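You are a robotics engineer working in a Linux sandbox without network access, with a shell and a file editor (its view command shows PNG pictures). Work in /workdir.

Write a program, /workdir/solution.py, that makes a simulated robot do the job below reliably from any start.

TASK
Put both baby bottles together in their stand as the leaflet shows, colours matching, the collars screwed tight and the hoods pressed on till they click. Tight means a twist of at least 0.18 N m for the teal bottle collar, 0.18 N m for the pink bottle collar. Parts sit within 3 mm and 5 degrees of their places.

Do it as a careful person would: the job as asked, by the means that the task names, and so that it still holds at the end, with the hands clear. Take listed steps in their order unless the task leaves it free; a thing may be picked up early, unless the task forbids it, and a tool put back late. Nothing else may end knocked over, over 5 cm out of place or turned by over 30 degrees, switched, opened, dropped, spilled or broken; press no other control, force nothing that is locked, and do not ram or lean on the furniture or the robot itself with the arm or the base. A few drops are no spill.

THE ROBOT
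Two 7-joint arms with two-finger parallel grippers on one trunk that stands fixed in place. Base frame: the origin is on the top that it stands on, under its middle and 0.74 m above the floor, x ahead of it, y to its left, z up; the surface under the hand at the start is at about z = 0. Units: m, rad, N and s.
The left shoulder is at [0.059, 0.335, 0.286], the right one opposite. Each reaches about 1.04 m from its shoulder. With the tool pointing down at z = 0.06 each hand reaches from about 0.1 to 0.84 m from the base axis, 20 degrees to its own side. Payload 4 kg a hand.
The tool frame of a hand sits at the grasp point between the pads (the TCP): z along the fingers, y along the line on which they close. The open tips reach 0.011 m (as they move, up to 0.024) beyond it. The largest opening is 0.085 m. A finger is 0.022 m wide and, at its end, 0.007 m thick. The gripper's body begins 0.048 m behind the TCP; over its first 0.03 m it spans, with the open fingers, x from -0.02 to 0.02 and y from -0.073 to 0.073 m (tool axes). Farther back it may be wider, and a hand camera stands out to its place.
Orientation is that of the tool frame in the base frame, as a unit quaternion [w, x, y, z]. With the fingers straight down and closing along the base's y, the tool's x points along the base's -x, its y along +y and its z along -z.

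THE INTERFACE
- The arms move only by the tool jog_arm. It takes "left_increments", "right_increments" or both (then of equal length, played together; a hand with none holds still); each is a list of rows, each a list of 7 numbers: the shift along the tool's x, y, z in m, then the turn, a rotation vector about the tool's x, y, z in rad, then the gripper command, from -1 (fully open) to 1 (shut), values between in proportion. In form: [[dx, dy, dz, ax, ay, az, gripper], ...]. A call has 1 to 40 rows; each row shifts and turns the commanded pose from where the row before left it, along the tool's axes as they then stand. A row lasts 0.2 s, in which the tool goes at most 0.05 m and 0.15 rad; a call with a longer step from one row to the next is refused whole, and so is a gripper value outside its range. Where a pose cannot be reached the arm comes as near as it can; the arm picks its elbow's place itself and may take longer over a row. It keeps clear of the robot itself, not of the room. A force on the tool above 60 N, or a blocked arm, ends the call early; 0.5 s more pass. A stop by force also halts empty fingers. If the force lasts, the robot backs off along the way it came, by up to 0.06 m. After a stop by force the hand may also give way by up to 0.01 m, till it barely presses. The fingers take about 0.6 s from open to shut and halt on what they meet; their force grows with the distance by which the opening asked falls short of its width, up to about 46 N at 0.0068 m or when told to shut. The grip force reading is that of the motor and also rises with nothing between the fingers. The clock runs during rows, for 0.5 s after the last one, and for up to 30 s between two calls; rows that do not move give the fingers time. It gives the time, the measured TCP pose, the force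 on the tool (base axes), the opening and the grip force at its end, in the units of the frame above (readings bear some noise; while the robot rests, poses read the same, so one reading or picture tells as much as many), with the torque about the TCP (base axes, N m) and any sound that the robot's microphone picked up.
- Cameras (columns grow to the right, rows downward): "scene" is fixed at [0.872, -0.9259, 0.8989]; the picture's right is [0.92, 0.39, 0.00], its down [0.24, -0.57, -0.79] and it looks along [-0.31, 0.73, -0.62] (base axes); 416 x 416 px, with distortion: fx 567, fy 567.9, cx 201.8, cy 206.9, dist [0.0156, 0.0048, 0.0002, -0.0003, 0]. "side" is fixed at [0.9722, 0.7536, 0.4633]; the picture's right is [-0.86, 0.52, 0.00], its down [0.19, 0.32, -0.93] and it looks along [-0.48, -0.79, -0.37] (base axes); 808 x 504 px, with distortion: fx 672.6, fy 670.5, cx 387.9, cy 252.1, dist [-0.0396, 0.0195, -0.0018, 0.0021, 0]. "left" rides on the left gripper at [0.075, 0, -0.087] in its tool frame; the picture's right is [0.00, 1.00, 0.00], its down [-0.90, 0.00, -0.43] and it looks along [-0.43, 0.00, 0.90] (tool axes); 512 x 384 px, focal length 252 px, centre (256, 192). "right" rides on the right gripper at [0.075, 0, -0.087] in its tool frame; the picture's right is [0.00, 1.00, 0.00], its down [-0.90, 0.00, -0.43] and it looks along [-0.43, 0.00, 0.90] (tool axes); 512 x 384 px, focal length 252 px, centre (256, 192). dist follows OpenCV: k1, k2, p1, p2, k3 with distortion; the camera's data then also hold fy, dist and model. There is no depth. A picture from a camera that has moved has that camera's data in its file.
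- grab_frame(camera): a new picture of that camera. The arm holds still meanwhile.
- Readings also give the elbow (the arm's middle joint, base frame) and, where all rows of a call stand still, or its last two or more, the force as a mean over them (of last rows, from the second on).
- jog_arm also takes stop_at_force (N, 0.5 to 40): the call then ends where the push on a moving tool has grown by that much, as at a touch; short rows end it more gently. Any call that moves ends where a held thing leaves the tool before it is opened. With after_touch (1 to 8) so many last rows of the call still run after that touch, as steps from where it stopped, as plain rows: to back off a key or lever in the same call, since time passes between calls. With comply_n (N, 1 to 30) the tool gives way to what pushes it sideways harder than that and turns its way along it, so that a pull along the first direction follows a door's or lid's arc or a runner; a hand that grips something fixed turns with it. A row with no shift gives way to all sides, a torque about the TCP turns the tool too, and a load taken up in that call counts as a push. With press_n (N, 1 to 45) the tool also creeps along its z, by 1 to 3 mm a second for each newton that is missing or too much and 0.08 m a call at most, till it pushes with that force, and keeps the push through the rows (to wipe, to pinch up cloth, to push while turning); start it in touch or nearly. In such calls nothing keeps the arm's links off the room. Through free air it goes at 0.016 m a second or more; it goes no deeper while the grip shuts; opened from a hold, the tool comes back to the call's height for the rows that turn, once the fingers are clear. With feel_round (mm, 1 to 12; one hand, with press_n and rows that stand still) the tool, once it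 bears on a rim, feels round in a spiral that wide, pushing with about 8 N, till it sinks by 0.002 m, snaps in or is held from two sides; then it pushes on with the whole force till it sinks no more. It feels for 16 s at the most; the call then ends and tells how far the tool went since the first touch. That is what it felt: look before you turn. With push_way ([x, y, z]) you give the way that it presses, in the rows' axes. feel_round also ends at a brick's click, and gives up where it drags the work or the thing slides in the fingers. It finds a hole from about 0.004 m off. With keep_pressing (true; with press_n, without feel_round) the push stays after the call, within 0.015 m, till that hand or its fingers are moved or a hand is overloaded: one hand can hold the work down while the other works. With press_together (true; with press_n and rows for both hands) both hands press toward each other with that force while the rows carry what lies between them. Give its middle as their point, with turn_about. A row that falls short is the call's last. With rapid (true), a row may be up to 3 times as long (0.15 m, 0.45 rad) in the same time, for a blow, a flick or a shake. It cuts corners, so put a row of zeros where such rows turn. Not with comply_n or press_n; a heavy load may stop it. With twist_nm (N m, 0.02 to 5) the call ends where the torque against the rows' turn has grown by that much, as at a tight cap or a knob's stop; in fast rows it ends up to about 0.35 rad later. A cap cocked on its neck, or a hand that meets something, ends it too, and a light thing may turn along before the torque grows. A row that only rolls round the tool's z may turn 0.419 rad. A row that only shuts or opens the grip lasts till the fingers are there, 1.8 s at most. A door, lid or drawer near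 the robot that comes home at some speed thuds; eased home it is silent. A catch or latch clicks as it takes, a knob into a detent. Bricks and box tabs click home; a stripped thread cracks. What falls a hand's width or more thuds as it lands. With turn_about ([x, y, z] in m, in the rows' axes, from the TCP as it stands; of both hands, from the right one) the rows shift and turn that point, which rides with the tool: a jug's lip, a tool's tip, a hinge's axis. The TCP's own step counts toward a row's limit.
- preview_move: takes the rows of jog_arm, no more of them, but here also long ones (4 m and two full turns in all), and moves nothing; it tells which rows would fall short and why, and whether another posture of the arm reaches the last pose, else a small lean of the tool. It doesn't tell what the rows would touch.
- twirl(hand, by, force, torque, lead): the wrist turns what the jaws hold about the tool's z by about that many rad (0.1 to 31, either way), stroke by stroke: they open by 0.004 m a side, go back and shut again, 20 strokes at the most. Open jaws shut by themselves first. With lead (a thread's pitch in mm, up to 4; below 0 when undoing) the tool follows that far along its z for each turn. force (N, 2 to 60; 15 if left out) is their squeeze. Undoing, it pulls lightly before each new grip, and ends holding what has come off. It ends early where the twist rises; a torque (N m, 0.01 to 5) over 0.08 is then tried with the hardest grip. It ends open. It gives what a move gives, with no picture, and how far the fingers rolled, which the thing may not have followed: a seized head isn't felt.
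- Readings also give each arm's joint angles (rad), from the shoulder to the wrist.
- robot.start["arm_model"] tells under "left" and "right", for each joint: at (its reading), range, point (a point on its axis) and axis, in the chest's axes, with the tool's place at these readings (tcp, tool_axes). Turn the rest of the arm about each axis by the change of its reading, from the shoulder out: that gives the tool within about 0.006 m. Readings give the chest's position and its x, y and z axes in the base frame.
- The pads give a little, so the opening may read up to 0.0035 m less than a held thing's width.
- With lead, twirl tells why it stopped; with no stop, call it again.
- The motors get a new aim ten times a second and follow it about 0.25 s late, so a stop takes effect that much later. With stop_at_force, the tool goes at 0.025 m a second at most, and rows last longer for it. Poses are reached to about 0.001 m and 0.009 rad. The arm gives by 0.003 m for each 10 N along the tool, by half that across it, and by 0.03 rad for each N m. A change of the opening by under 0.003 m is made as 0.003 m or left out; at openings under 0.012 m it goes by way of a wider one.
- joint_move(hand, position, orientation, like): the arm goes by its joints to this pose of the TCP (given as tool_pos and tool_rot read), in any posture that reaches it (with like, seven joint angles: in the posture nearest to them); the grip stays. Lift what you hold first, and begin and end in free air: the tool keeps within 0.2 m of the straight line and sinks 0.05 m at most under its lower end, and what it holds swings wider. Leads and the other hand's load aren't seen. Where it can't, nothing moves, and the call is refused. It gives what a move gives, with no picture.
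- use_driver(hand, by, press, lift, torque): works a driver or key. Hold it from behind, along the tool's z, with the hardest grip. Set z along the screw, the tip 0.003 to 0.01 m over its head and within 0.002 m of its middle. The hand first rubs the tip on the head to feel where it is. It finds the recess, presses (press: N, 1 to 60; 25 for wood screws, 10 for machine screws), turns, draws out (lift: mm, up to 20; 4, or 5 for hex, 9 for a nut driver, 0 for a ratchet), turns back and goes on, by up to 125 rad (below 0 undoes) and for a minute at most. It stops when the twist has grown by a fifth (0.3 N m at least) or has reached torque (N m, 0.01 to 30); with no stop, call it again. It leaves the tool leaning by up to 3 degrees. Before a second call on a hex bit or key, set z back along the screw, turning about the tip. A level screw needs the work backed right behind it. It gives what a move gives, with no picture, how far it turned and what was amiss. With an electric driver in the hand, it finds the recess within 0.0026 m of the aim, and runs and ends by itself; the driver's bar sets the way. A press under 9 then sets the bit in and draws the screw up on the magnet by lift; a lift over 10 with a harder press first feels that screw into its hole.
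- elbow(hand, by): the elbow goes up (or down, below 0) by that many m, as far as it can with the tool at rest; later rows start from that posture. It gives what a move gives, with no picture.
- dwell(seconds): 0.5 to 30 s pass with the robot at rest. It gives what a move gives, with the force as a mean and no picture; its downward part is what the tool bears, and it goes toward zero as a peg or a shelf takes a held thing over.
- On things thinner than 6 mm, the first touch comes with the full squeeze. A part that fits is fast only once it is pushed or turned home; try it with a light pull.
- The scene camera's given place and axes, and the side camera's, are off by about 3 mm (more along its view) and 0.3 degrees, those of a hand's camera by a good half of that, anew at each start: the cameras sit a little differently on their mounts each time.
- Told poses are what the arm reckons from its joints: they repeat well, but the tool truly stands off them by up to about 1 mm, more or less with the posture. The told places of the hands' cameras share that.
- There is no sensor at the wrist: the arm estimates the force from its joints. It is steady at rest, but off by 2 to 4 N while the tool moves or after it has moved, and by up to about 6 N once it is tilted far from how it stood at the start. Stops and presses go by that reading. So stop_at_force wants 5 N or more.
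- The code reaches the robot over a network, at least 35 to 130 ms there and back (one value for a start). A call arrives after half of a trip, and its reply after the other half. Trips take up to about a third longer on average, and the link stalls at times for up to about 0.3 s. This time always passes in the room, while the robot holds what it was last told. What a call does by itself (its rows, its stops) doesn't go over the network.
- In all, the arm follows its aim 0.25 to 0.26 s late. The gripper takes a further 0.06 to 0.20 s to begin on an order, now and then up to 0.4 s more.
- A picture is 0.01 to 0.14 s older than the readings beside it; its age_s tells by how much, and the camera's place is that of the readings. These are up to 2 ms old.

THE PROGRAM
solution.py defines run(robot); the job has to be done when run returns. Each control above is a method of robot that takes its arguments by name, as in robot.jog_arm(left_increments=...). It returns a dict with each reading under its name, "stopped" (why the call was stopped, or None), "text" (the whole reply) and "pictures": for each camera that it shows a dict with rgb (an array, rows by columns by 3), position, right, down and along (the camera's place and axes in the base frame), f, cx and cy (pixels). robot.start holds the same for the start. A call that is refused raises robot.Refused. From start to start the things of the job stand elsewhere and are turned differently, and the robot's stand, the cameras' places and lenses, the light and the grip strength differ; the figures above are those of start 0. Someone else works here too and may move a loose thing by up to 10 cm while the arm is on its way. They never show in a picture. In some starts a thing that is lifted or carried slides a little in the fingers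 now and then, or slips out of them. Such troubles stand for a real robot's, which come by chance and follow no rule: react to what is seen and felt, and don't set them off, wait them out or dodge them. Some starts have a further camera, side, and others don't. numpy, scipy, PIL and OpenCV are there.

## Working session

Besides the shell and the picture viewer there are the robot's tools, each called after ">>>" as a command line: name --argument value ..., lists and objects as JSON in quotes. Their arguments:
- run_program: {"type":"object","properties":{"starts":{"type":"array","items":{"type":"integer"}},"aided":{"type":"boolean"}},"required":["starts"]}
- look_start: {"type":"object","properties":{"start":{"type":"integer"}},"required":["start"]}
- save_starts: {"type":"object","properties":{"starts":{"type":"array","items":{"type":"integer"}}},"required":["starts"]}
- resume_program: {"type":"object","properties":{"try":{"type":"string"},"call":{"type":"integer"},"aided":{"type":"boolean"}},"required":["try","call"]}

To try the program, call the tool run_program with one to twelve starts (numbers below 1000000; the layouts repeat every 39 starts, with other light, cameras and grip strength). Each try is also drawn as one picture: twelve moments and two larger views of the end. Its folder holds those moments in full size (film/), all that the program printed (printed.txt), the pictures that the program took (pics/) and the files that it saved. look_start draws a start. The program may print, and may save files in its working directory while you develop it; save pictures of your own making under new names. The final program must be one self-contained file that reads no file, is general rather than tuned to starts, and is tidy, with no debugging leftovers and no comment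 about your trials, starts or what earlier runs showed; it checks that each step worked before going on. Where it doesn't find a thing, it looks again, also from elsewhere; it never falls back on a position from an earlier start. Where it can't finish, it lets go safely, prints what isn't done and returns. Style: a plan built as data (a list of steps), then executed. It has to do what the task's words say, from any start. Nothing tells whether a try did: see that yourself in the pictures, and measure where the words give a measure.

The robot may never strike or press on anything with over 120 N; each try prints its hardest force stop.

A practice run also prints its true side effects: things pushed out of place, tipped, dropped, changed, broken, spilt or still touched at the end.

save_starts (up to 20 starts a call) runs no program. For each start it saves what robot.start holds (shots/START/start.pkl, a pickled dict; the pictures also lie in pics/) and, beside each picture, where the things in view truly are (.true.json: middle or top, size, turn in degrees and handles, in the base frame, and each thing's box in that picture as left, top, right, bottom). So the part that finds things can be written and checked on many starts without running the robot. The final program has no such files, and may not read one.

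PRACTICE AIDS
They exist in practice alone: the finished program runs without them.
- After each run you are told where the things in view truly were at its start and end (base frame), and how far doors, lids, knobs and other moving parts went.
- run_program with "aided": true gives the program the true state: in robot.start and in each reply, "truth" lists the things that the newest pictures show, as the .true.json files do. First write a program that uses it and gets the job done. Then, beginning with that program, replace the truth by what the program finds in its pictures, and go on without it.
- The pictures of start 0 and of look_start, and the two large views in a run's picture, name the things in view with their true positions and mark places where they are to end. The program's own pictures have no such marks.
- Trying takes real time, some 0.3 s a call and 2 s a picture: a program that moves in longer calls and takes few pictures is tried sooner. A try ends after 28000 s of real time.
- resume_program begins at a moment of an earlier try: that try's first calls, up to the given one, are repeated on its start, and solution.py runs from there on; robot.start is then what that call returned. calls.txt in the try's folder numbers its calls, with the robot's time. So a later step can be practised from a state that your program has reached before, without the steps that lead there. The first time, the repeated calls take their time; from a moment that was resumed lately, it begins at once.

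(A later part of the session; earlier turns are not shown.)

View /workdir/tmp/o.png

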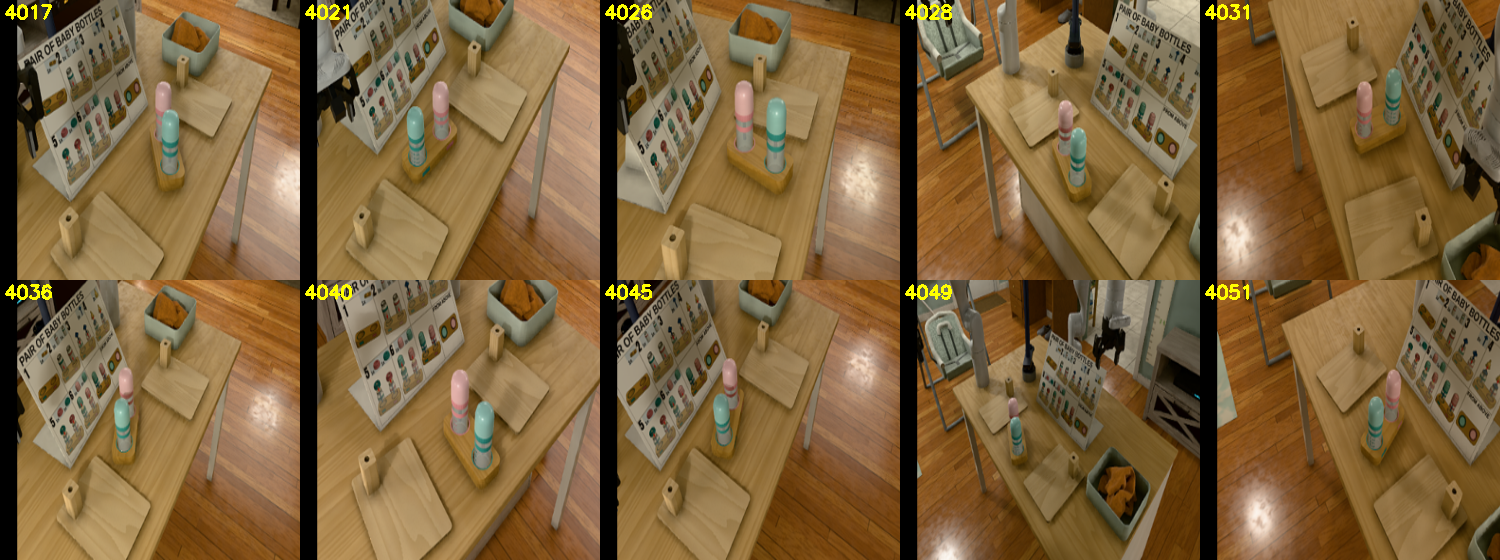

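>>> run_program --starts '[4020,4025,4027,4033,4034,4038,4039,4046,4048,4054]'

```text
start 4020: the program ran to its end; ended at 648 s after 376 calls; force stops 0; side effects: none; picture: runs/041_start4020/film.png
truly, at the start (base frame, m): bottle stand middle [0.431, 0.099, 0.015], turned 174.0 degrees; teal baby bottle middle [0.502, -0.163, 0.058], turned 95.0 degrees; bottle vent middle [0.385, -0.182, 0.063], turned 86.0 degrees; bottle nipple middle [0.464, -0.091, 0.03], turned -95.0 degrees; pink baby bottle middle [0.411, 0.271, 0.058], turned 93.0 degrees; bottle vent middle [0.396, 0.365, 0.063], turned 93.0 degrees; bottle nipple middle [0.494, 0.435, 0.026], turned -78.0 degrees; teal bottle collar middle [0.584, -0.069, 0.02], turned 144.0 degrees; teal bottle hood middle [0.611, -0.2, 0.032], turned -114.0 degrees; pink bottle collar middle [0.517, 0.234, 0.02], turned -178.0 degrees; pink bottle hood middle [0.59, 0.295, 0.034], turned -16.0 degrees; right bottle parts board middle [0.484, 0.32, 0.041], turned 93.0 degrees; left bottle parts board middle [0.473, -0.139, 0.041], turned 86.0 degrees; baby bottle leaflet middle [0.176, 0.005, 0.133], turned 86.0 degrees; small laundry bin middle [0.295, 0.585, 0.038], turned 90.0 degrees; orange t-shirt middle [0.283, 0.592, 0.033], its own corners (two of the hem, then the upper outer ends) [[0.338, 0.623, 0.006], [0.327, 0.557, 0.006], [0.302, 0.508, 0.008], [0.255, 0.616, 0.005]], the middle of its top edge [0.283, 0.53, 0.031], 21% lying open
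truly, at the end (base frame, m): bottle stand middle [0.434, 0.098, 0.015], turned 173.0 degrees; teal baby bottle middle [0.489, 0.091, 0.056], turned -85.0 degrees; bottle vent middle [0.488, 0.091, 0.079], turned -106.0 degrees; bottle nipple middle [0.489, 0.091, 0.128], turned 72.0 degrees; pink baby bottle middle [0.38, 0.106, 0.056], turned -114.0 degrees; bottle vent middle [0.381, 0.105, 0.079], turned -150.0 degrees; bottle nipple middle [0.381, 0.105, 0.128], turned 17.0 degrees; teal bottle collar middle [0.489, 0.091, 0.104], turned 124.0 degrees; teal bottle hood middle [0.489, 0.091, 0.133], turned -74.0 degrees; pink bottle collar middle [0.38, 0.106, 0.104], turned 137.0 degrees; pink bottle hood middle [0.38, 0.106, 0.133], turned -46.0 degrees; right bottle parts board middle [0.484, 0.32, 0.041], turned 93.0 degrees; orange t-shirt middle [0.283, 0.592, 0.033], its own corners (two of the hem, then the upper outer ends) [[0.338, 0.623, 0.006], [0.327, 0.557, 0.006], [0.302, 0.508, 0.008], [0.255, 0.616, 0.005]], the middle of its top edge [0.283, 0.53, 0.031], 21% lying open; small laundry bin middle [0.295, 0.585, 0.038], turned 90.0 degrees
done: both bottles are put together

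start 4025: the program ran to its end; ended at 733 s after 417 calls; force stops 0; side effects: none; picture: runs/041_start4025/film.png
truly, at the start (base frame, m): bottle stand middle [0.523, -0.115, 0.015], turned -149.0 degrees; teal baby bottle middle [0.394, -0.315, 0.058], turned -148.0 degrees; bottle vent middle [0.435, -0.42, 0.063], turned 90.0 degrees; bottle nipple middle [0.535, -0.465, 0.03], turned -103.0 degrees; pink baby bottle middle [0.394, 0.045, 0.058], turned 154.0 degrees; bottle vent middle [0.447, 0.175, 0.063], turned 85.0 degrees; bottle nipple middle [0.654, 0.091, 0.03], turned -172.0 degrees; teal bottle collar middle [0.542, -0.321, 0.02], turned -97.0 degrees; teal bottle hood middle [0.651, -0.451, 0.032], turned 61.0 degrees; pink bottle collar middle [0.502, 0.083, 0.02], turned -99.0 degrees; pink bottle hood middle [0.632, 0.17, 0.034], turned 162.0 degrees; left bottle parts board middle [0.52, -0.37, 0.041], turned 90.0 degrees; baby bottle leaflet middle [0.227, -0.06, 0.133], turned 91.0 degrees; right bottle parts board middle [0.527, 0.118, 0.041], turned 85.0 degrees; orange t-shirt middle [0.333, 0.392, 0.033], its own corners (two of the hem, then the upper outer ends) [[0.388, 0.423, 0.006], [0.377, 0.357, 0.006], [0.352, 0.308, 0.008], [0.305, 0.416, 0.005]], the middle of its top edge [0.333, 0.33, 0.031], 21% lying open; small laundry bin middle [0.345, 0.385, 0.038], turned 90.0 degrees
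truly, at the end (base frame, m): bottle stand middle [0.526, -0.112, 0.015], turned -150.0 degrees; teal baby bottle middle [0.573, -0.083, 0.056], turned 43.0 degrees; bottle vent middle [0.573, -0.084, 0.079], turned -67.0 degrees; bottle nipple middle [0.573, -0.084, 0.128], turned 89.0 degrees; pink baby bottle middle [0.478, -0.138, 0.056], turned -37.0 degrees; bottle vent middle [0.478, -0.138, 0.079], turned -117.0 degrees; bottle nipple middle [0.479, -0.138, 0.128], turned -21.0 degrees; teal bottle collar middle [0.573, -0.083, 0.104], turned -104.0 degrees; teal bottle hood middle [0.573, -0.083, 0.133], turned 70.0 degrees; pink bottle collar middle [0.478, -0.138, 0.104], turned -131.0 degrees; pink bottle hood middle [0.478, -0.138, 0.133], turned 128.0 degrees; orange t-shirt middle [0.333, 0.392, 0.033], its own corners (two of the hem, then the upper outer ends) [[0.388, 0.423, 0.006], [0.377, 0.357, 0.006], [0.352, 0.308, 0.008], [0.305, 0.416, 0.005]], the middle of its top edge [0.333, 0.33, 0.031], 21% lying open; small laundry bin middle [0.345, 0.385, 0.038], turned 90.0 degrees; left bottle parts board middle [0.52, -0.37, 0.041], turned 90.0 degrees
setback: the teal nipple slipped out of the fingers
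done: both bottles are put together

start 4027: the program ran to its end; ended at 736 s after 436 calls; force stops 0; side effects: none; picture: runs/041_start4027/film.png
truly, at the start (base frame, m): bottle stand middle [0.524, -0.042, 0.015], turned 113.0 degrees; teal baby bottle middle [0.441, -0.258, 0.058], turned -163.0 degrees; bottle vent middle [0.419, -0.327, 0.063], turned 80.0 degrees; bottle nipple middle [0.537, -0.385, 0.03], turned 1.0 degrees; pink baby bottle middle [0.534, 0.345, 0.026], turned 0.0 degrees; bottle vent middle [0.435, 0.23, 0.063], turned 90.0 degrees; bottle nipple middle [0.429, 0.133, 0.03], turned 103.0 degrees; teal bottle collar middle [0.625, -0.253, 0.02], turned -142.0 degrees; teal bottle hood middle [0.619, -0.355, 0.034], turned 85.0 degrees; pink bottle collar middle [0.601, 0.116, 0.02], turned 68.0 degrees; pink bottle hood middle [0.662, 0.2, 0.031], turned -101.0 degrees; baby bottle leaflet middle [0.241, -0.14, 0.133], turned 91.0 degrees; left bottle parts board middle [0.511, -0.293, 0.041], turned 80.0 degrees; right bottle parts board middle [0.52, 0.18, 0.041], turned 90.0 degrees
truly, at the end (base frame, m): bottle stand middle [0.525, -0.042, 0.015], turned 113.0 degrees; teal baby bottle middle [0.548, -0.092, 0.056], turned -24.0 degrees; bottle vent middle [0.548, -0.092, 0.079], turned -83.0 degrees; bottle nipple middle [0.547, -0.092, 0.128], turned -162.0 degrees; pink baby bottle middle [0.503, 0.009, 0.056], turned -58.0 degrees; bottle vent middle [0.503, 0.009, 0.079], turned -131.0 degrees; bottle nipple middle [0.504, 0.008, 0.128], turned 44.0 degrees; teal bottle collar middle [0.548, -0.092, 0.104], turned -165.0 degrees; teal bottle hood middle [0.548, -0.092, 0.133], turned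 114.0 degrees; pink bottle collar middle [0.503, 0.009, 0.104], turned 32.0 degrees; pink bottle hood middle [0.503, 0.009, 0.133], turned -113.0 degrees; orange t-shirt middle [0.333, 0.442, 0.033], its own corners (two of the hem, then the upper outer ends) [[0.388, 0.473, 0.006], [0.377, 0.407, 0.006], [0.352, 0.358, 0.008], [0.305, 0.466, 0.005]], the middle of its top edge [0.333, 0.38, 0.031], 21% lying open; small laundry bin middle [0.345, 0.435, 0.038], turned 90.0 degrees; left bottle parts board middle [0.511, -0.293, 0.041], turned 80.0 degrees; right bottle parts board middle [0.52, 0.18, 0.041], turned 90.0 degrees
setback: the pink nipple slipped out of the fingers
done: both bottles are put together

start 4033: the program ran to its end; ended at 767 s after 419 calls; force stops 0; side effects: none; picture: runs/041_start4033/film.png
truly, at the start (base frame, m): bottle stand middle [0.57, -0.116, 0.015], turned 23.0 degrees; teal baby bottle middle [0.307, -0.342, 0.026], turned -111.0 degrees; bottle vent middle [0.435, -0.467, 0.063], turned 91.0 degrees; bottle nipple middle [0.522, -0.443, 0.03], turned 10.0 degrees; pink baby bottle middle [0.658, 0.05, 0.058], turned 117.0 degrees; bottle vent middle [0.47, 0.186, 0.063], turned 88.0 degrees; bottle nipple middle [0.409, 0.118, 0.027], turned 96.0 degrees; teal bottle collar middle [0.574, -0.361, 0.02], turned 68.0 degrees; teal bottle hood middle [0.665, -0.354, 0.031], turned -18.0 degrees; pink bottle collar middle [0.536, 0.064, 0.02], turned 23.0 degrees; pink bottle hood middle [0.659, 0.189, 0.034], turned -80.0 degrees; right bottle parts board middle [0.553, 0.133, 0.041], turned 88.0 degrees; baby bottle leaflet middle [0.228, -0.051, 0.133], turned 90.0 degrees; small laundry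 bin middle [0.345, 0.385, 0.038], turned 90.0 degrees; orange t-shirt middle [0.333, 0.392, 0.033], its own corners (two of the hem, then the upper outer ends) [[0.388, 0.423, 0.006], [0.377, 0.357, 0.006], [0.352, 0.308, 0.008], [0.305, 0.416, 0.005]], the middle of its top edge [0.333, 0.33, 0.031], 21% lying open; left bottle parts board middle [0.519, -0.416, 0.041], turned 91.0 degrees
truly, at the end (base frame, m): bottle stand middle [0.571, -0.115, 0.015], turned 23.0 degrees; teal baby bottle middle [0.522, -0.137, 0.056], turned -101.0 degrees; bottle vent middle [0.522, -0.136, 0.079], turned -59.0 degrees; bottle nipple middle [0.522, -0.137, 0.128], turned 157.0 degrees; pink baby bottle middle [0.621, -0.094, 0.056], turned -76.0 degrees; bottle vent middle [0.622, -0.093, 0.079], turned 65.0 degrees; bottle nipple middle [0.622, -0.094, 0.128], turned 75.0 degrees; teal bottle collar middle [0.522, -0.137, 0.104], turned 68.0 degrees; teal bottle hood middle [0.522, -0.137, 0.133], turned 18.0 degrees; pink bottle collar middle [0.621, -0.094, 0.104], turned -164.0 degrees; pink bottle hood middle [0.621, -0.094, 0.133], turned -107.0 degrees; orange t-shirt middle [0.333, 0.392, 0.033], its own corners (two of the hem, then the upper outer ends) [[0.388, 0.423, 0.006], [0.377, 0.357, 0.006], [0.352, 0.308, 0.008], [0.305, 0.416, 0.005]], the middle of its top edge [0.333, 0.33, 0.031], 21% lying open; left bottle parts board middle [0.519, -0.416, 0.041], turned 91.0 degrees; small laundry bin middle [0.345, 0.385, 0.038], turned 90.0 degrees
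setback: the teal nipple isn't where it was
done: both bottles are put together

start 4034: the program ran to its end; ended at 822 s after 476 calls; force stops 0; side effects: none; picture: runs/041_start4034/film.png
truly, at the start (base frame, m): bottle stand middle [0.506, 0.034, 0.015], turned -22.0 degrees; teal baby bottle middle [0.414, -0.231, 0.058], turned -90.0 degrees; bottle vent middle [0.434, -0.296, 0.063], turned 91.0 degrees; bottle nipple middle [0.44, -0.154, 0.03], turned 36.0 degrees; pink baby bottle middle [0.408, 0.111, 0.026], turned -24.0 degrees; bottle vent middle [0.448, 0.341, 0.063], turned 82.0 degrees; bottle nipple middle [0.518, 0.352, 0.03], turned 171.0 degrees; teal bottle collar middle [0.566, -0.158, 0.02], turned 171.0 degrees; teal bottle hood middle [0.665, -0.304, 0.031], turned -140.0 degrees; pink bottle collar middle [0.518, 0.181, 0.02], turned -70.0 degrees; pink bottle hood middle [0.635, 0.346, 0.034], turned 0.0 degrees; right bottle parts board middle [0.526, 0.28, 0.041], turned 82.0 degrees; left bottle parts board middle [0.518, -0.244, 0.041], turned 91.0 degrees; baby bottle leaflet middle [0.217, 0.034, 0.133], turned 83.0 degrees; small laundry bin middle [0.345, 0.535, 0.038], turned 90.0 degrees; orange t-shirt middle [0.333, 0.542, 0.033], its own corners (two of the hem, then the upper outer ends) [[0.388, 0.573, 0.006], [0.377, 0.507, 0.006], [0.352, 0.458, 0.008], [0.305, 0.566, 0.005]], the middle of its top edge [0.333, 0.48, 0.031], 21% lying open
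truly, at the end (base frame, m): bottle stand middle [0.511, 0.032, 0.015], turned -23.0 degrees; teal baby bottle middle [0.461, 0.053, 0.056], turned 163.0 degrees; bottle vent middle [0.461, 0.054, 0.079], turned -62.0 degrees; bottle nipple middle [0.461, 0.054, 0.128], turned -67.0 degrees; pink baby bottle middle [0.562, 0.01, 0.056], turned -55.0 degrees; bottle vent middle [0.562, 0.01, 0.079], turned -35.0 degrees; bottle nipple middle [0.562, 0.011, 0.128], turned 60.0 degrees; teal bottle collar middle [0.461, 0.053, 0.104], turned 176.0 degrees; teal bottle hood middle [0.461, 0.053, 0.133], turned -150.0 degrees; pink bottle collar middle [0.562, 0.01, 0.104], turned 9.0 degrees; pink bottle hood middle [0.562, 0.01, 0.133], turned -24.0 degrees; orange t-shirt middle [0.333, 0.542, 0.033], its own corners (two of the hem, then the upper outer ends) [[0.388, 0.573, 0.006], [0.377, 0.507, 0.006], [0.352, 0.458, 0.008], [0.305, 0.566, 0.005]], the middle of its top edge [0.333, 0.48, 0.031], 21% lying open; small laundry bin middle [0.345, 0.535, 0.038], turned 90.0 degrees; right bottle parts board middle [0.526, 0.28, 0.041], turned 82.0 degrees; left bottle parts board middle [0.518, -0.244, 0.041], turned 91.0 degrees
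setback: the teal nipple slipped out of the fingers
setback: stopped in row 3 (left hand): the held thing left the tool; the commanded pose is now the measured one
done: both bottles are put together

start 4038: the program ran to its end; ended at 646 s after 394 calls; force stops 0; side effects: none; picture: runs/041_start4038/film.png
truly, at the start (base frame, m): bottle stand middle [0.555, -0.031, 0.015], turned 153.0 degrees; teal baby bottle middle [0.314, -0.211, 0.026], turned -81.0 degrees; bottle vent middle [0.435, -0.32, 0.063], turned 90.0 degrees; bottle nipple middle [0.662, -0.284, 0.027], turned 161.0 degrees; pink baby bottle middle [0.511, 0.134, 0.058], turned -114.0 degrees; bottle vent middle [0.442, 0.233, 0.063], turned 102.0 degrees; bottle nipple middle [0.639, 0.168, 0.03], turned 18.0 degrees; teal bottle collar middle [0.611, -0.2, 0.02], turned -24.0 degrees; teal bottle hood middle [0.61, -0.383, 0.031], turned -106.0 degrees; pink bottle collar middle [0.54, 0.231, 0.02], turned -80.0 degrees; pink bottle hood middle [0.636, 0.29, 0.034], turned 97.0 degrees; left bottle parts board middle [0.52, -0.27, 0.041], turned 90.0 degrees; right bottle parts board middle [0.536, 0.202, 0.041], turned 102.0 degrees; baby bottle leaflet middle [0.202, -0.027, 0.133], turned 79.0 degrees; small laundry bin middle [0.345, 0.485, 0.038], turned 90.0 degrees; orange t-shirt middle [0.333, 0.492, 0.033], its own corners (two of the hem, then the upper outer ends) [[0.388, 0.523, 0.006], [0.377, 0.457, 0.006], [0.352, 0.408, 0.008], [0.305, 0.516, 0.005]], the middle of its top edge [0.333, 0.43, 0.031], 21% lying open
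truly, at the end (base frame, m): bottle stand middle [0.559, -0.03, 0.015], turned 152.0 degrees; teal baby bottle middle [0.607, -0.055, 0.056], turned -22.0 degrees; bottle vent middle [0.608, -0.055, 0.079], turned -65.0 degrees; bottle nipple middle [0.608, -0.055, 0.128], turned -6.0 degrees; pink baby bottle middle [0.511, -0.004, 0.056], turned 38.0 degrees; bottle vent middle [0.512, -0.004, 0.079], turned -139.0 degrees; bottle nipple middle [0.511, -0.004, 0.128], turned 140.0 degrees; teal bottle collar middle [0.607, -0.055, 0.104], turned -42.0 degrees; teal bottle hood middle [0.607, -0.055, 0.133], turned -65.0 degrees; pink bottle collar middle [0.511, -0.004, 0.104], turned -143.0 degrees; pink bottle hood middle [0.511, -0.004, 0.133], turned 72.0 degrees; orange t-shirt middle [0.333, 0.492, 0.033], its own corners (two of the hem, then the upper outer ends) [[0.388, 0.523, 0.006], [0.377, 0.457, 0.006], [0.352, 0.408, 0.008], [0.305, 0.516, 0.005]], the middle of its top edge [0.333, 0.43, 0.031], 21% lying open; small laundry bin middle [0.345, 0.485, 0.038], turned 90.0 degrees; left bottle parts board middle [0.52, -0.27, 0.041], turned 90.0 degrees; right bottle parts board middle [0.536, 0.202, 0.041], turned 102.0 degrees
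done: both bottles are put together

start 4039: the program ran to its end; ended at 686 s after 416 calls; force stops 0; side effects: none; picture: runs/041_start4039/film.png
truly, at the start (base frame, m): bottle stand middle [0.504, -0.007, 0.015], turned 159.0 degrees; teal baby bottle middle [0.431, -0.172, 0.058], turned -117.0 degrees; bottle vent middle [0.448, -0.321, 0.063], turned 82.0 degrees; bottle nipple middle [0.419, -0.38, 0.027], turned -90.0 degrees; pink baby bottle middle [0.351, 0.088, 0.026], turned -8.0 degrees; bottle vent middle [0.435, 0.28, 0.063], turned 90.0 degrees; bottle nipple middle [0.576, 0.28, 0.03], turned -4.0 degrees; teal bottle collar middle [0.628, -0.19, 0.018], turned -55.0 degrees; teal bottle hood middle [0.51, -0.234, 0.034], turned 169.0 degrees; pink bottle collar middle [0.657, 0.296, 0.018], turned -133.0 degrees; pink bottle hood middle [0.638, 0.142, 0.032], turned -30.0 degrees; baby bottle leaflet middle [0.232, 0.042, 0.133], turned 89.0 degrees; left bottle parts board middle [0.539, -0.283, 0.041], turned 82.0 degrees; right bottle parts board middle [0.52, 0.23, 0.041], turned 90.0 degrees
truly, at the end (base frame, m): bottle stand middle [0.507, -0.01, 0.015], turned 158.0 degrees; teal baby bottle middle [0.558, -0.031, 0.056], turned 80.0 degrees; bottle vent middle [0.559, -0.031, 0.079], turned -81.0 degrees; bottle nipple middle [0.559, -0.031, 0.128], turned -156.0 degrees; pink baby bottle middle [0.456, 0.01, 0.056], turned 154.0 degrees; bottle vent middle [0.456, 0.01, 0.079], turned -146.0 degrees; bottle nipple middle [0.456, 0.01, 0.128], turned 100.0 degrees; teal bottle collar middle [0.558, -0.031, 0.104], turned -127.0 degrees; teal bottle hood middle [0.558, -0.031, 0.133], turned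 -179.0 degrees; pink bottle collar middle [0.456, 0.01, 0.104], turned 124.0 degrees; pink bottle hood middle [0.456, 0.01, 0.133], turned -56.0 degrees; orange t-shirt middle [0.333, 0.492, 0.033], its own corners (two of the hem, then the upper outer ends) [[0.388, 0.523, 0.006], [0.377, 0.457, 0.006], [0.352, 0.408, 0.008], [0.305, 0.516, 0.005]], the middle of its top edge [0.333, 0.43, 0.031], 21% lying open; small laundry bin middle [0.345, 0.485, 0.038], turned 90.0 degrees; left bottle parts board middle [0.539, -0.283, 0.041], turned 82.0 degrees; right bottle parts board middle [0.52, 0.23, 0.041], turned 90.0 degrees
setback: the pink collar isn't where it was
done: both bottles are put together

start 4046: the program ran to its end; ended at 686 s after 388 calls; force stops 0; side effects: none; picture: runs/041_start4046/film.png
truly, at the start (base frame, m): bottle stand middle [0.484, -0.115, 0.015], turned 156.0 degrees; teal baby bottle middle [0.319, -0.215, 0.026], turned -91.0 degrees; bottle vent middle [0.435, -0.37, 0.063], turned 90.0 degrees; bottle nipple middle [0.665, -0.235, 0.026], turned 155.0 degrees; pink baby bottle middle [0.651, 0.116, 0.058], turned 22.0 degrees; bottle vent middle [0.442, 0.236, 0.063], turned 93.0 degrees; bottle nipple middle [0.643, 0.266, 0.03], turned 27.0 degrees; teal bottle collar middle [0.533, -0.299, 0.02], turned -161.0 degrees; teal bottle hood middle [0.662, -0.349, 0.032], turned -73.0 degrees; pink bottle collar middle [0.528, 0.126, 0.02], turned -114.0 degrees; pink bottle hood middle [0.437, 0.093, 0.034], turned -74.0 degrees; right bottle parts board middle [0.53, 0.191, 0.041], turned 93.0 degrees; baby bottle leaflet middle [0.235, 0.007, 0.133], turned 98.0 degrees; left bottle parts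 board middle [0.52, -0.32, 0.041], turned 90.0 degrees; small laundry bin middle [0.345, 0.435, 0.038], turned 90.0 degrees; orange t-shirt middle [0.333, 0.442, 0.033], its own corners (two of the hem, then the upper outer ends) [[0.388, 0.473, 0.006], [0.377, 0.407, 0.006], [0.352, 0.358, 0.008], [0.305, 0.466, 0.005]], the middle of its top edge [0.333, 0.38, 0.031], 21% lying open
truly, at the end (base frame, m): bottle stand middle [0.486, -0.113, 0.015], turned 155.0 degrees; teal baby bottle middle [0.535, -0.136, 0.056], turned -15.0 degrees; bottle vent middle [0.536, -0.137, 0.079], turned -72.0 degrees; bottle nipple middle [0.536, -0.137, 0.128], turned -14.0 degrees; pink baby bottle middle [0.436, -0.09, 0.056], turned 163.0 degrees; bottle vent middle [0.435, -0.089, 0.079], turned -143.0 degrees; bottle nipple middle [0.436, -0.089, 0.128], turned 144.0 degrees; teal bottle collar middle [0.535, -0.136, 0.104], turned -178.0 degrees; teal bottle hood middle [0.535, -0.136, 0.133], turned -75.0 degrees; pink bottle collar middle [0.436, -0.09, 0.104], turned -175.0 degrees; pink bottle hood middle [0.436, -0.09, 0.133], turned -87.0 degrees; orange t-shirt middle [0.333, 0.442, 0.033], its own corners (two of the hem, then the upper outer ends) [[0.388, 0.473, 0.006], [0.377, 0.407, 0.006], [0.352, 0.358, 0.008], [0.305, 0.466, 0.005]], the middle of its top edge [0.333, 0.38, 0.031], 21% lying open; small laundry bin middle [0.345, 0.435, 0.038], turned 90.0 degrees; left bottle parts board middle [0.52, -0.32, 0.041], turned 90.0 degrees; right bottle parts board middle [0.53, 0.191, 0.041], turned 93.0 degrees
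done: both bottles are put together

start 4048: the program ran to its end; ended at 708 s after 386 calls; force stops 0; side effects: none; picture: runs/041_start4048/film.png
truly, at the start (base frame, m): bottle stand middle [0.49, 0.059, 0.015], turned -103.0 degrees; teal baby bottle middle [0.26, -0.049, 0.058], turned 161.0 degrees; bottle vent middle [0.223, -0.11, 0.063], turned 45.0 degrees; bottle nipple middle [0.477, -0.133, 0.027], turned 57.0 degrees; pink baby bottle middle [0.599, 0.175, 0.058], turned -136.0 degrees; bottle vent middle [0.641, 0.304, 0.063], turned 51.0 degrees; bottle nipple middle [0.65, 0.118, 0.03], turned -13.0 degrees; teal bottle collar middle [0.266, -0.202, 0.02], turned 151.0 degrees; teal bottle hood middle [0.404, -0.247, 0.032], turned 26.0 degrees; pink bottle collar middle [0.706, 0.066, 0.018], turned 134.0 degrees; pink bottle hood middle [0.806, 0.173, 0.034], turned -180.0 degrees; baby bottle leaflet middle [0.313, 0.301, 0.133], turned 47.0 degrees; left bottle parts board middle [0.318, -0.134, 0.041], turned 45.0 degrees; right bottle parts board middle [0.675, 0.212, 0.041], turned 51.0 degrees
truly, at the end (base frame, m): bottle stand middle [0.493, 0.056, 0.015], turned -105.0 degrees; teal baby bottle middle [0.506, 0.109, 0.056], turned -55.0 degrees; bottle vent middle [0.506, 0.108, 0.079], turned -172.0 degrees; bottle nipple middle [0.506, 0.109, 0.128], turned -148.0 degrees; pink baby bottle middle [0.479, 0.003, 0.056], turned 100.0 degrees; bottle vent middle [0.479, 0.003, 0.079], turned -85.0 degrees; bottle nipple middle [0.48, 0.003, 0.128], turned -126.0 degrees; teal bottle collar middle [0.506, 0.109, 0.104], turned 153.0 degrees; teal bottle hood middle [0.506, 0.109, 0.133], turned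 60.0 degrees; pink bottle collar middle [0.479, 0.003, 0.104], turned -145.0 degrees; pink bottle hood middle [0.479, 0.003, 0.133], turned 148.0 degrees; baby bottle leaflet middle [0.313, 0.301, 0.133], turned 47.0 degrees; orange t-shirt middle [0.724, 0.537, 0.033], its own corners (two of the hem, then the upper outer ends) [[0.785, 0.52, 0.006], [0.731, 0.481, 0.006], [0.678, 0.464, 0.008], [0.722, 0.573, 0.005]], the middle of its top edge [0.681, 0.493, 0.031], 21% lying open; small laundry bin middle [0.728, 0.524, 0.038], turned 45.0 degrees
done: both bottles are put together

start 4054: the program ran to its end; ended at 736 s after 393 calls; force stops 0; side effects: none; picture: runs/041_start4054/film.png
truly, at the start (base frame, m): bottle stand middle [0.531, -0.114, 0.015], turned -83.0 degrees; teal baby bottle middle [0.395, -0.315, 0.058], turned 156.0 degrees; bottle vent middle [0.435, -0.42, 0.063], turned 90.0 degrees; bottle nipple middle [0.655, -0.476, 0.026], turned 21.0 degrees; pink baby bottle middle [0.492, 0.079, 0.058], turned 178.0 degrees; bottle vent middle [0.452, 0.176, 0.063], turned 89.0 degrees; bottle nipple middle [0.55, 0.237, 0.027], turned -141.0 degrees; teal bottle collar middle [0.53, -0.325, 0.02], turned 90.0 degrees; teal bottle hood middle [0.615, -0.317, 0.034], turned 138.0 degrees; pink bottle collar middle [0.623, 0.151, 0.02], turned 89.0 degrees; pink bottle hood middle [0.664, 0.228, 0.03], turned -101.0 degrees; right bottle parts board middle [0.536, 0.124, 0.041], turned 89.0 degrees; baby bottle leaflet middle [0.224, -0.054, 0.133], turned 93.0 degrees; left bottle parts board middle [0.52, -0.37, 0.041], turned 90.0 degrees; orange t-shirt middle [0.333, 0.392, 0.033], its own corners (two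 of the hem, then the upper outer ends) [[0.388, 0.423, 0.006], [0.377, 0.357, 0.006], [0.352, 0.308, 0.008], [0.305, 0.416, 0.005]], the middle of its top edge [0.333, 0.33, 0.031], 21% lying open; small laundry bin middle [0.345, 0.385, 0.038], turned 90.0 degrees
truly, at the end (base frame, m): bottle stand middle [0.534, -0.114, 0.015], turned -84.0 degrees; teal baby bottle middle [0.528, -0.059, 0.056], turned 111.0 degrees; bottle vent middle [0.527, -0.059, 0.079], turned 57.0 degrees; bottle nipple middle [0.527, -0.059, 0.128], turned -6.0 degrees; pink baby bottle middle [0.541, -0.169, 0.056], turned -39.0 degrees; bottle vent middle [0.542, -0.168, 0.079], turned 84.0 degrees; bottle nipple middle [0.541, -0.169, 0.128], turned -85.0 degrees; teal bottle collar middle [0.528, -0.059, 0.104], turned -16.0 degrees; teal bottle hood middle [0.528, -0.059, 0.133], turned 168.0 degrees; pink bottle collar middle [0.541, -0.169, 0.104], turned -6.0 degrees; pink bottle hood middle [0.541, -0.169, 0.133], turned -129.0 degrees; orange t-shirt middle [0.333, 0.392, 0.033], its own corners (two of the hem, then the upper outer ends) [[0.388, 0.423, 0.006], [0.377, 0.357, 0.006], [0.352, 0.308, 0.008], [0.305, 0.416, 0.005]], the middle of its top edge [0.333, 0.33, 0.031], 21% lying open; small laundry bin middle [0.345, 0.385, 0.038], turned 90.0 degrees; left bottle parts board middle [0.52, -0.37, 0.041], turned 90.0 degrees
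done: both bottles are put together
```

```bash
cd /workdir
python3 -m tmp.ends 041; cmp solution.py tmp/final_b.py && echo same
python3 - <<'EOF'
import numpy as np,ast,re
R={4020:(.434,.098,173,.489,.091,.38,.106),4025:(.526,-.112,-150,.573,-.083,.478,-.138),4027:(.525,-.042,113,.548,-.092,.503,.009),
4033:(.571,-.115,23,.522,-.137,.621,-.094),4034:(.511,.032,-23,.461,.053,.562,.01),4038:(.559,-.03,152,.607,-.055,.511,-.004),
4039:(.507,-.01,158,.558,-.031,.456,.01),4046:(.486,-.113,155,.535,-.136,.436,-.09),4048:(.493,.056,-105,.506,.109,.479,.003),4054:(.534,-.114,-84,.528,-.059,.541,-.169)}
for s,(x,y,a,tx,ty,px,py) in R.items():
    d=.055*np.array([np.cos(np.radians(a)),np.sin(np.radians(a))])
    print(s,'teal off %.1f mm  pink off %.1f mm'%(1e3*np.linalg.norm([x,y]-d-[tx,ty]),1e3*np.linalg.norm([x,y]+d-[px,py])))
src=open('solution.py').read(); t=ast.parse(src)
names=[n.name for n in ast.walk(t) if isinstance(n,(ast.FunctionDef,ast.ClassDef))]+[a.asname or a.name for n in t.body if isinstance(n,(ast.Import,ast.ImportFrom)) for a in n.names]
names+=[x.id for n in t.body if isinstance(n,ast.Assign) for g in n.targets for x in ast.walk(g) if isinstance(x,ast.Name)]
print('used once:',[n for n in set(names) if len(re.findall(r'\b'+n+r'\b',src))<2 and not n.startswith('__')])
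EOF
grep -n "#" solution.py | grep -v -- "-----"; grep -n "print(\|truth\|sleep\|open(" solution.py
```

```text
same
4020 teal off 0.5 mm  pink off 1.4 mm
4025 teal off 1.6 mm  pink off 1.5 mm
4027 teal off 1.6 mm  pink off 0.6 mm
4033 teal off 1.7 mm  pink off 0.8 mm
4034 teal off 0.8 mm  pink off 0.6 mm
4038 teal off 1.0 mm  pink off 0.6 mm
4039 teal off 0.4 mm  pink off 0.6 mm
4046 teal off 0.9 mm  pink off 0.3 mm
4048 teal off 1.2 mm  pink off 0.3 mm
4054 teal off 0.4 mm  pink off 1.3 mm
used once: []
214:# Each part is a stack of convex solids, given by (radius, height) pairs in mm.
1115:# How far the table's middle and its front strip lie ahead of the leaflet, which is at the back.
1244:# Ways to straddle a part: the play between it and the open fingers, an offset, and a cost.
1666:# Stations of the survey: how far ahead, how far to the arm's own side, and the tool's yaw.
1676:# Ways in which a held part may have moved: down its axis, across the pads, and turned.
1713:        if part.kind != "nipple":  # too faint to measure here, and it centres itself on the vent
2245:        except (Setback, ValueError) as setback:  # the latter from a degenerate fit or plan
2246:            print(f"setback: {setback}")
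2288:    print("not done: " + "; ".join(undone) if undone else "done: both bottles are put together")
```

View /workdir/tmp/o.png

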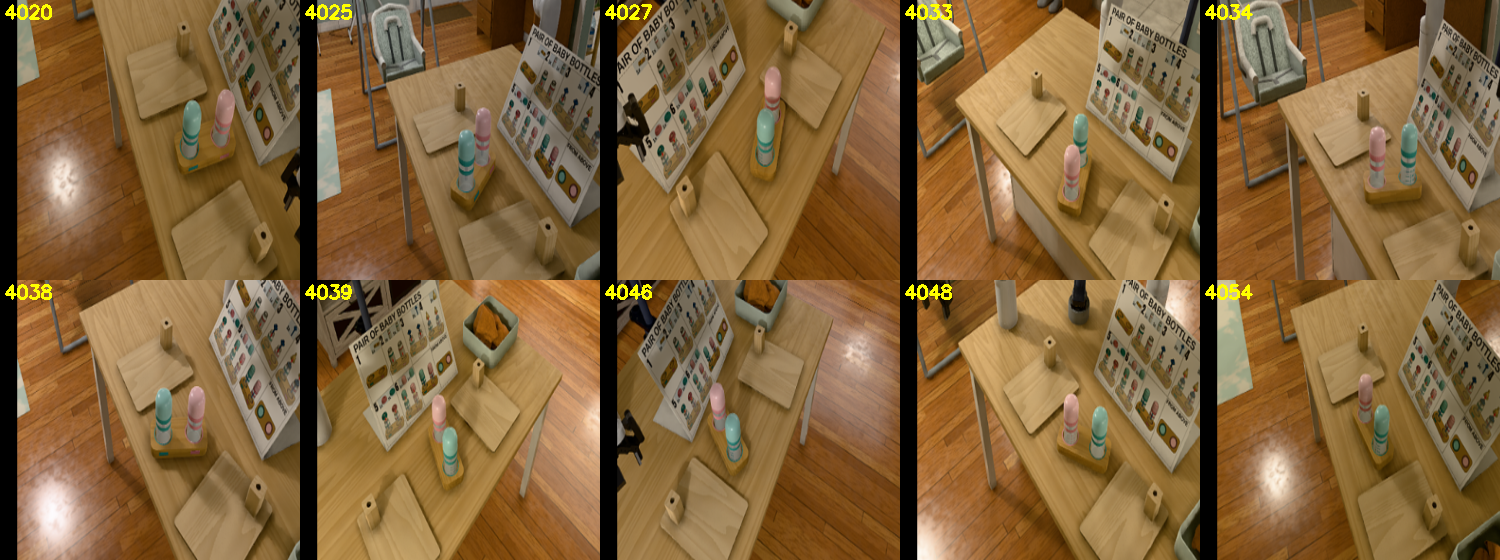

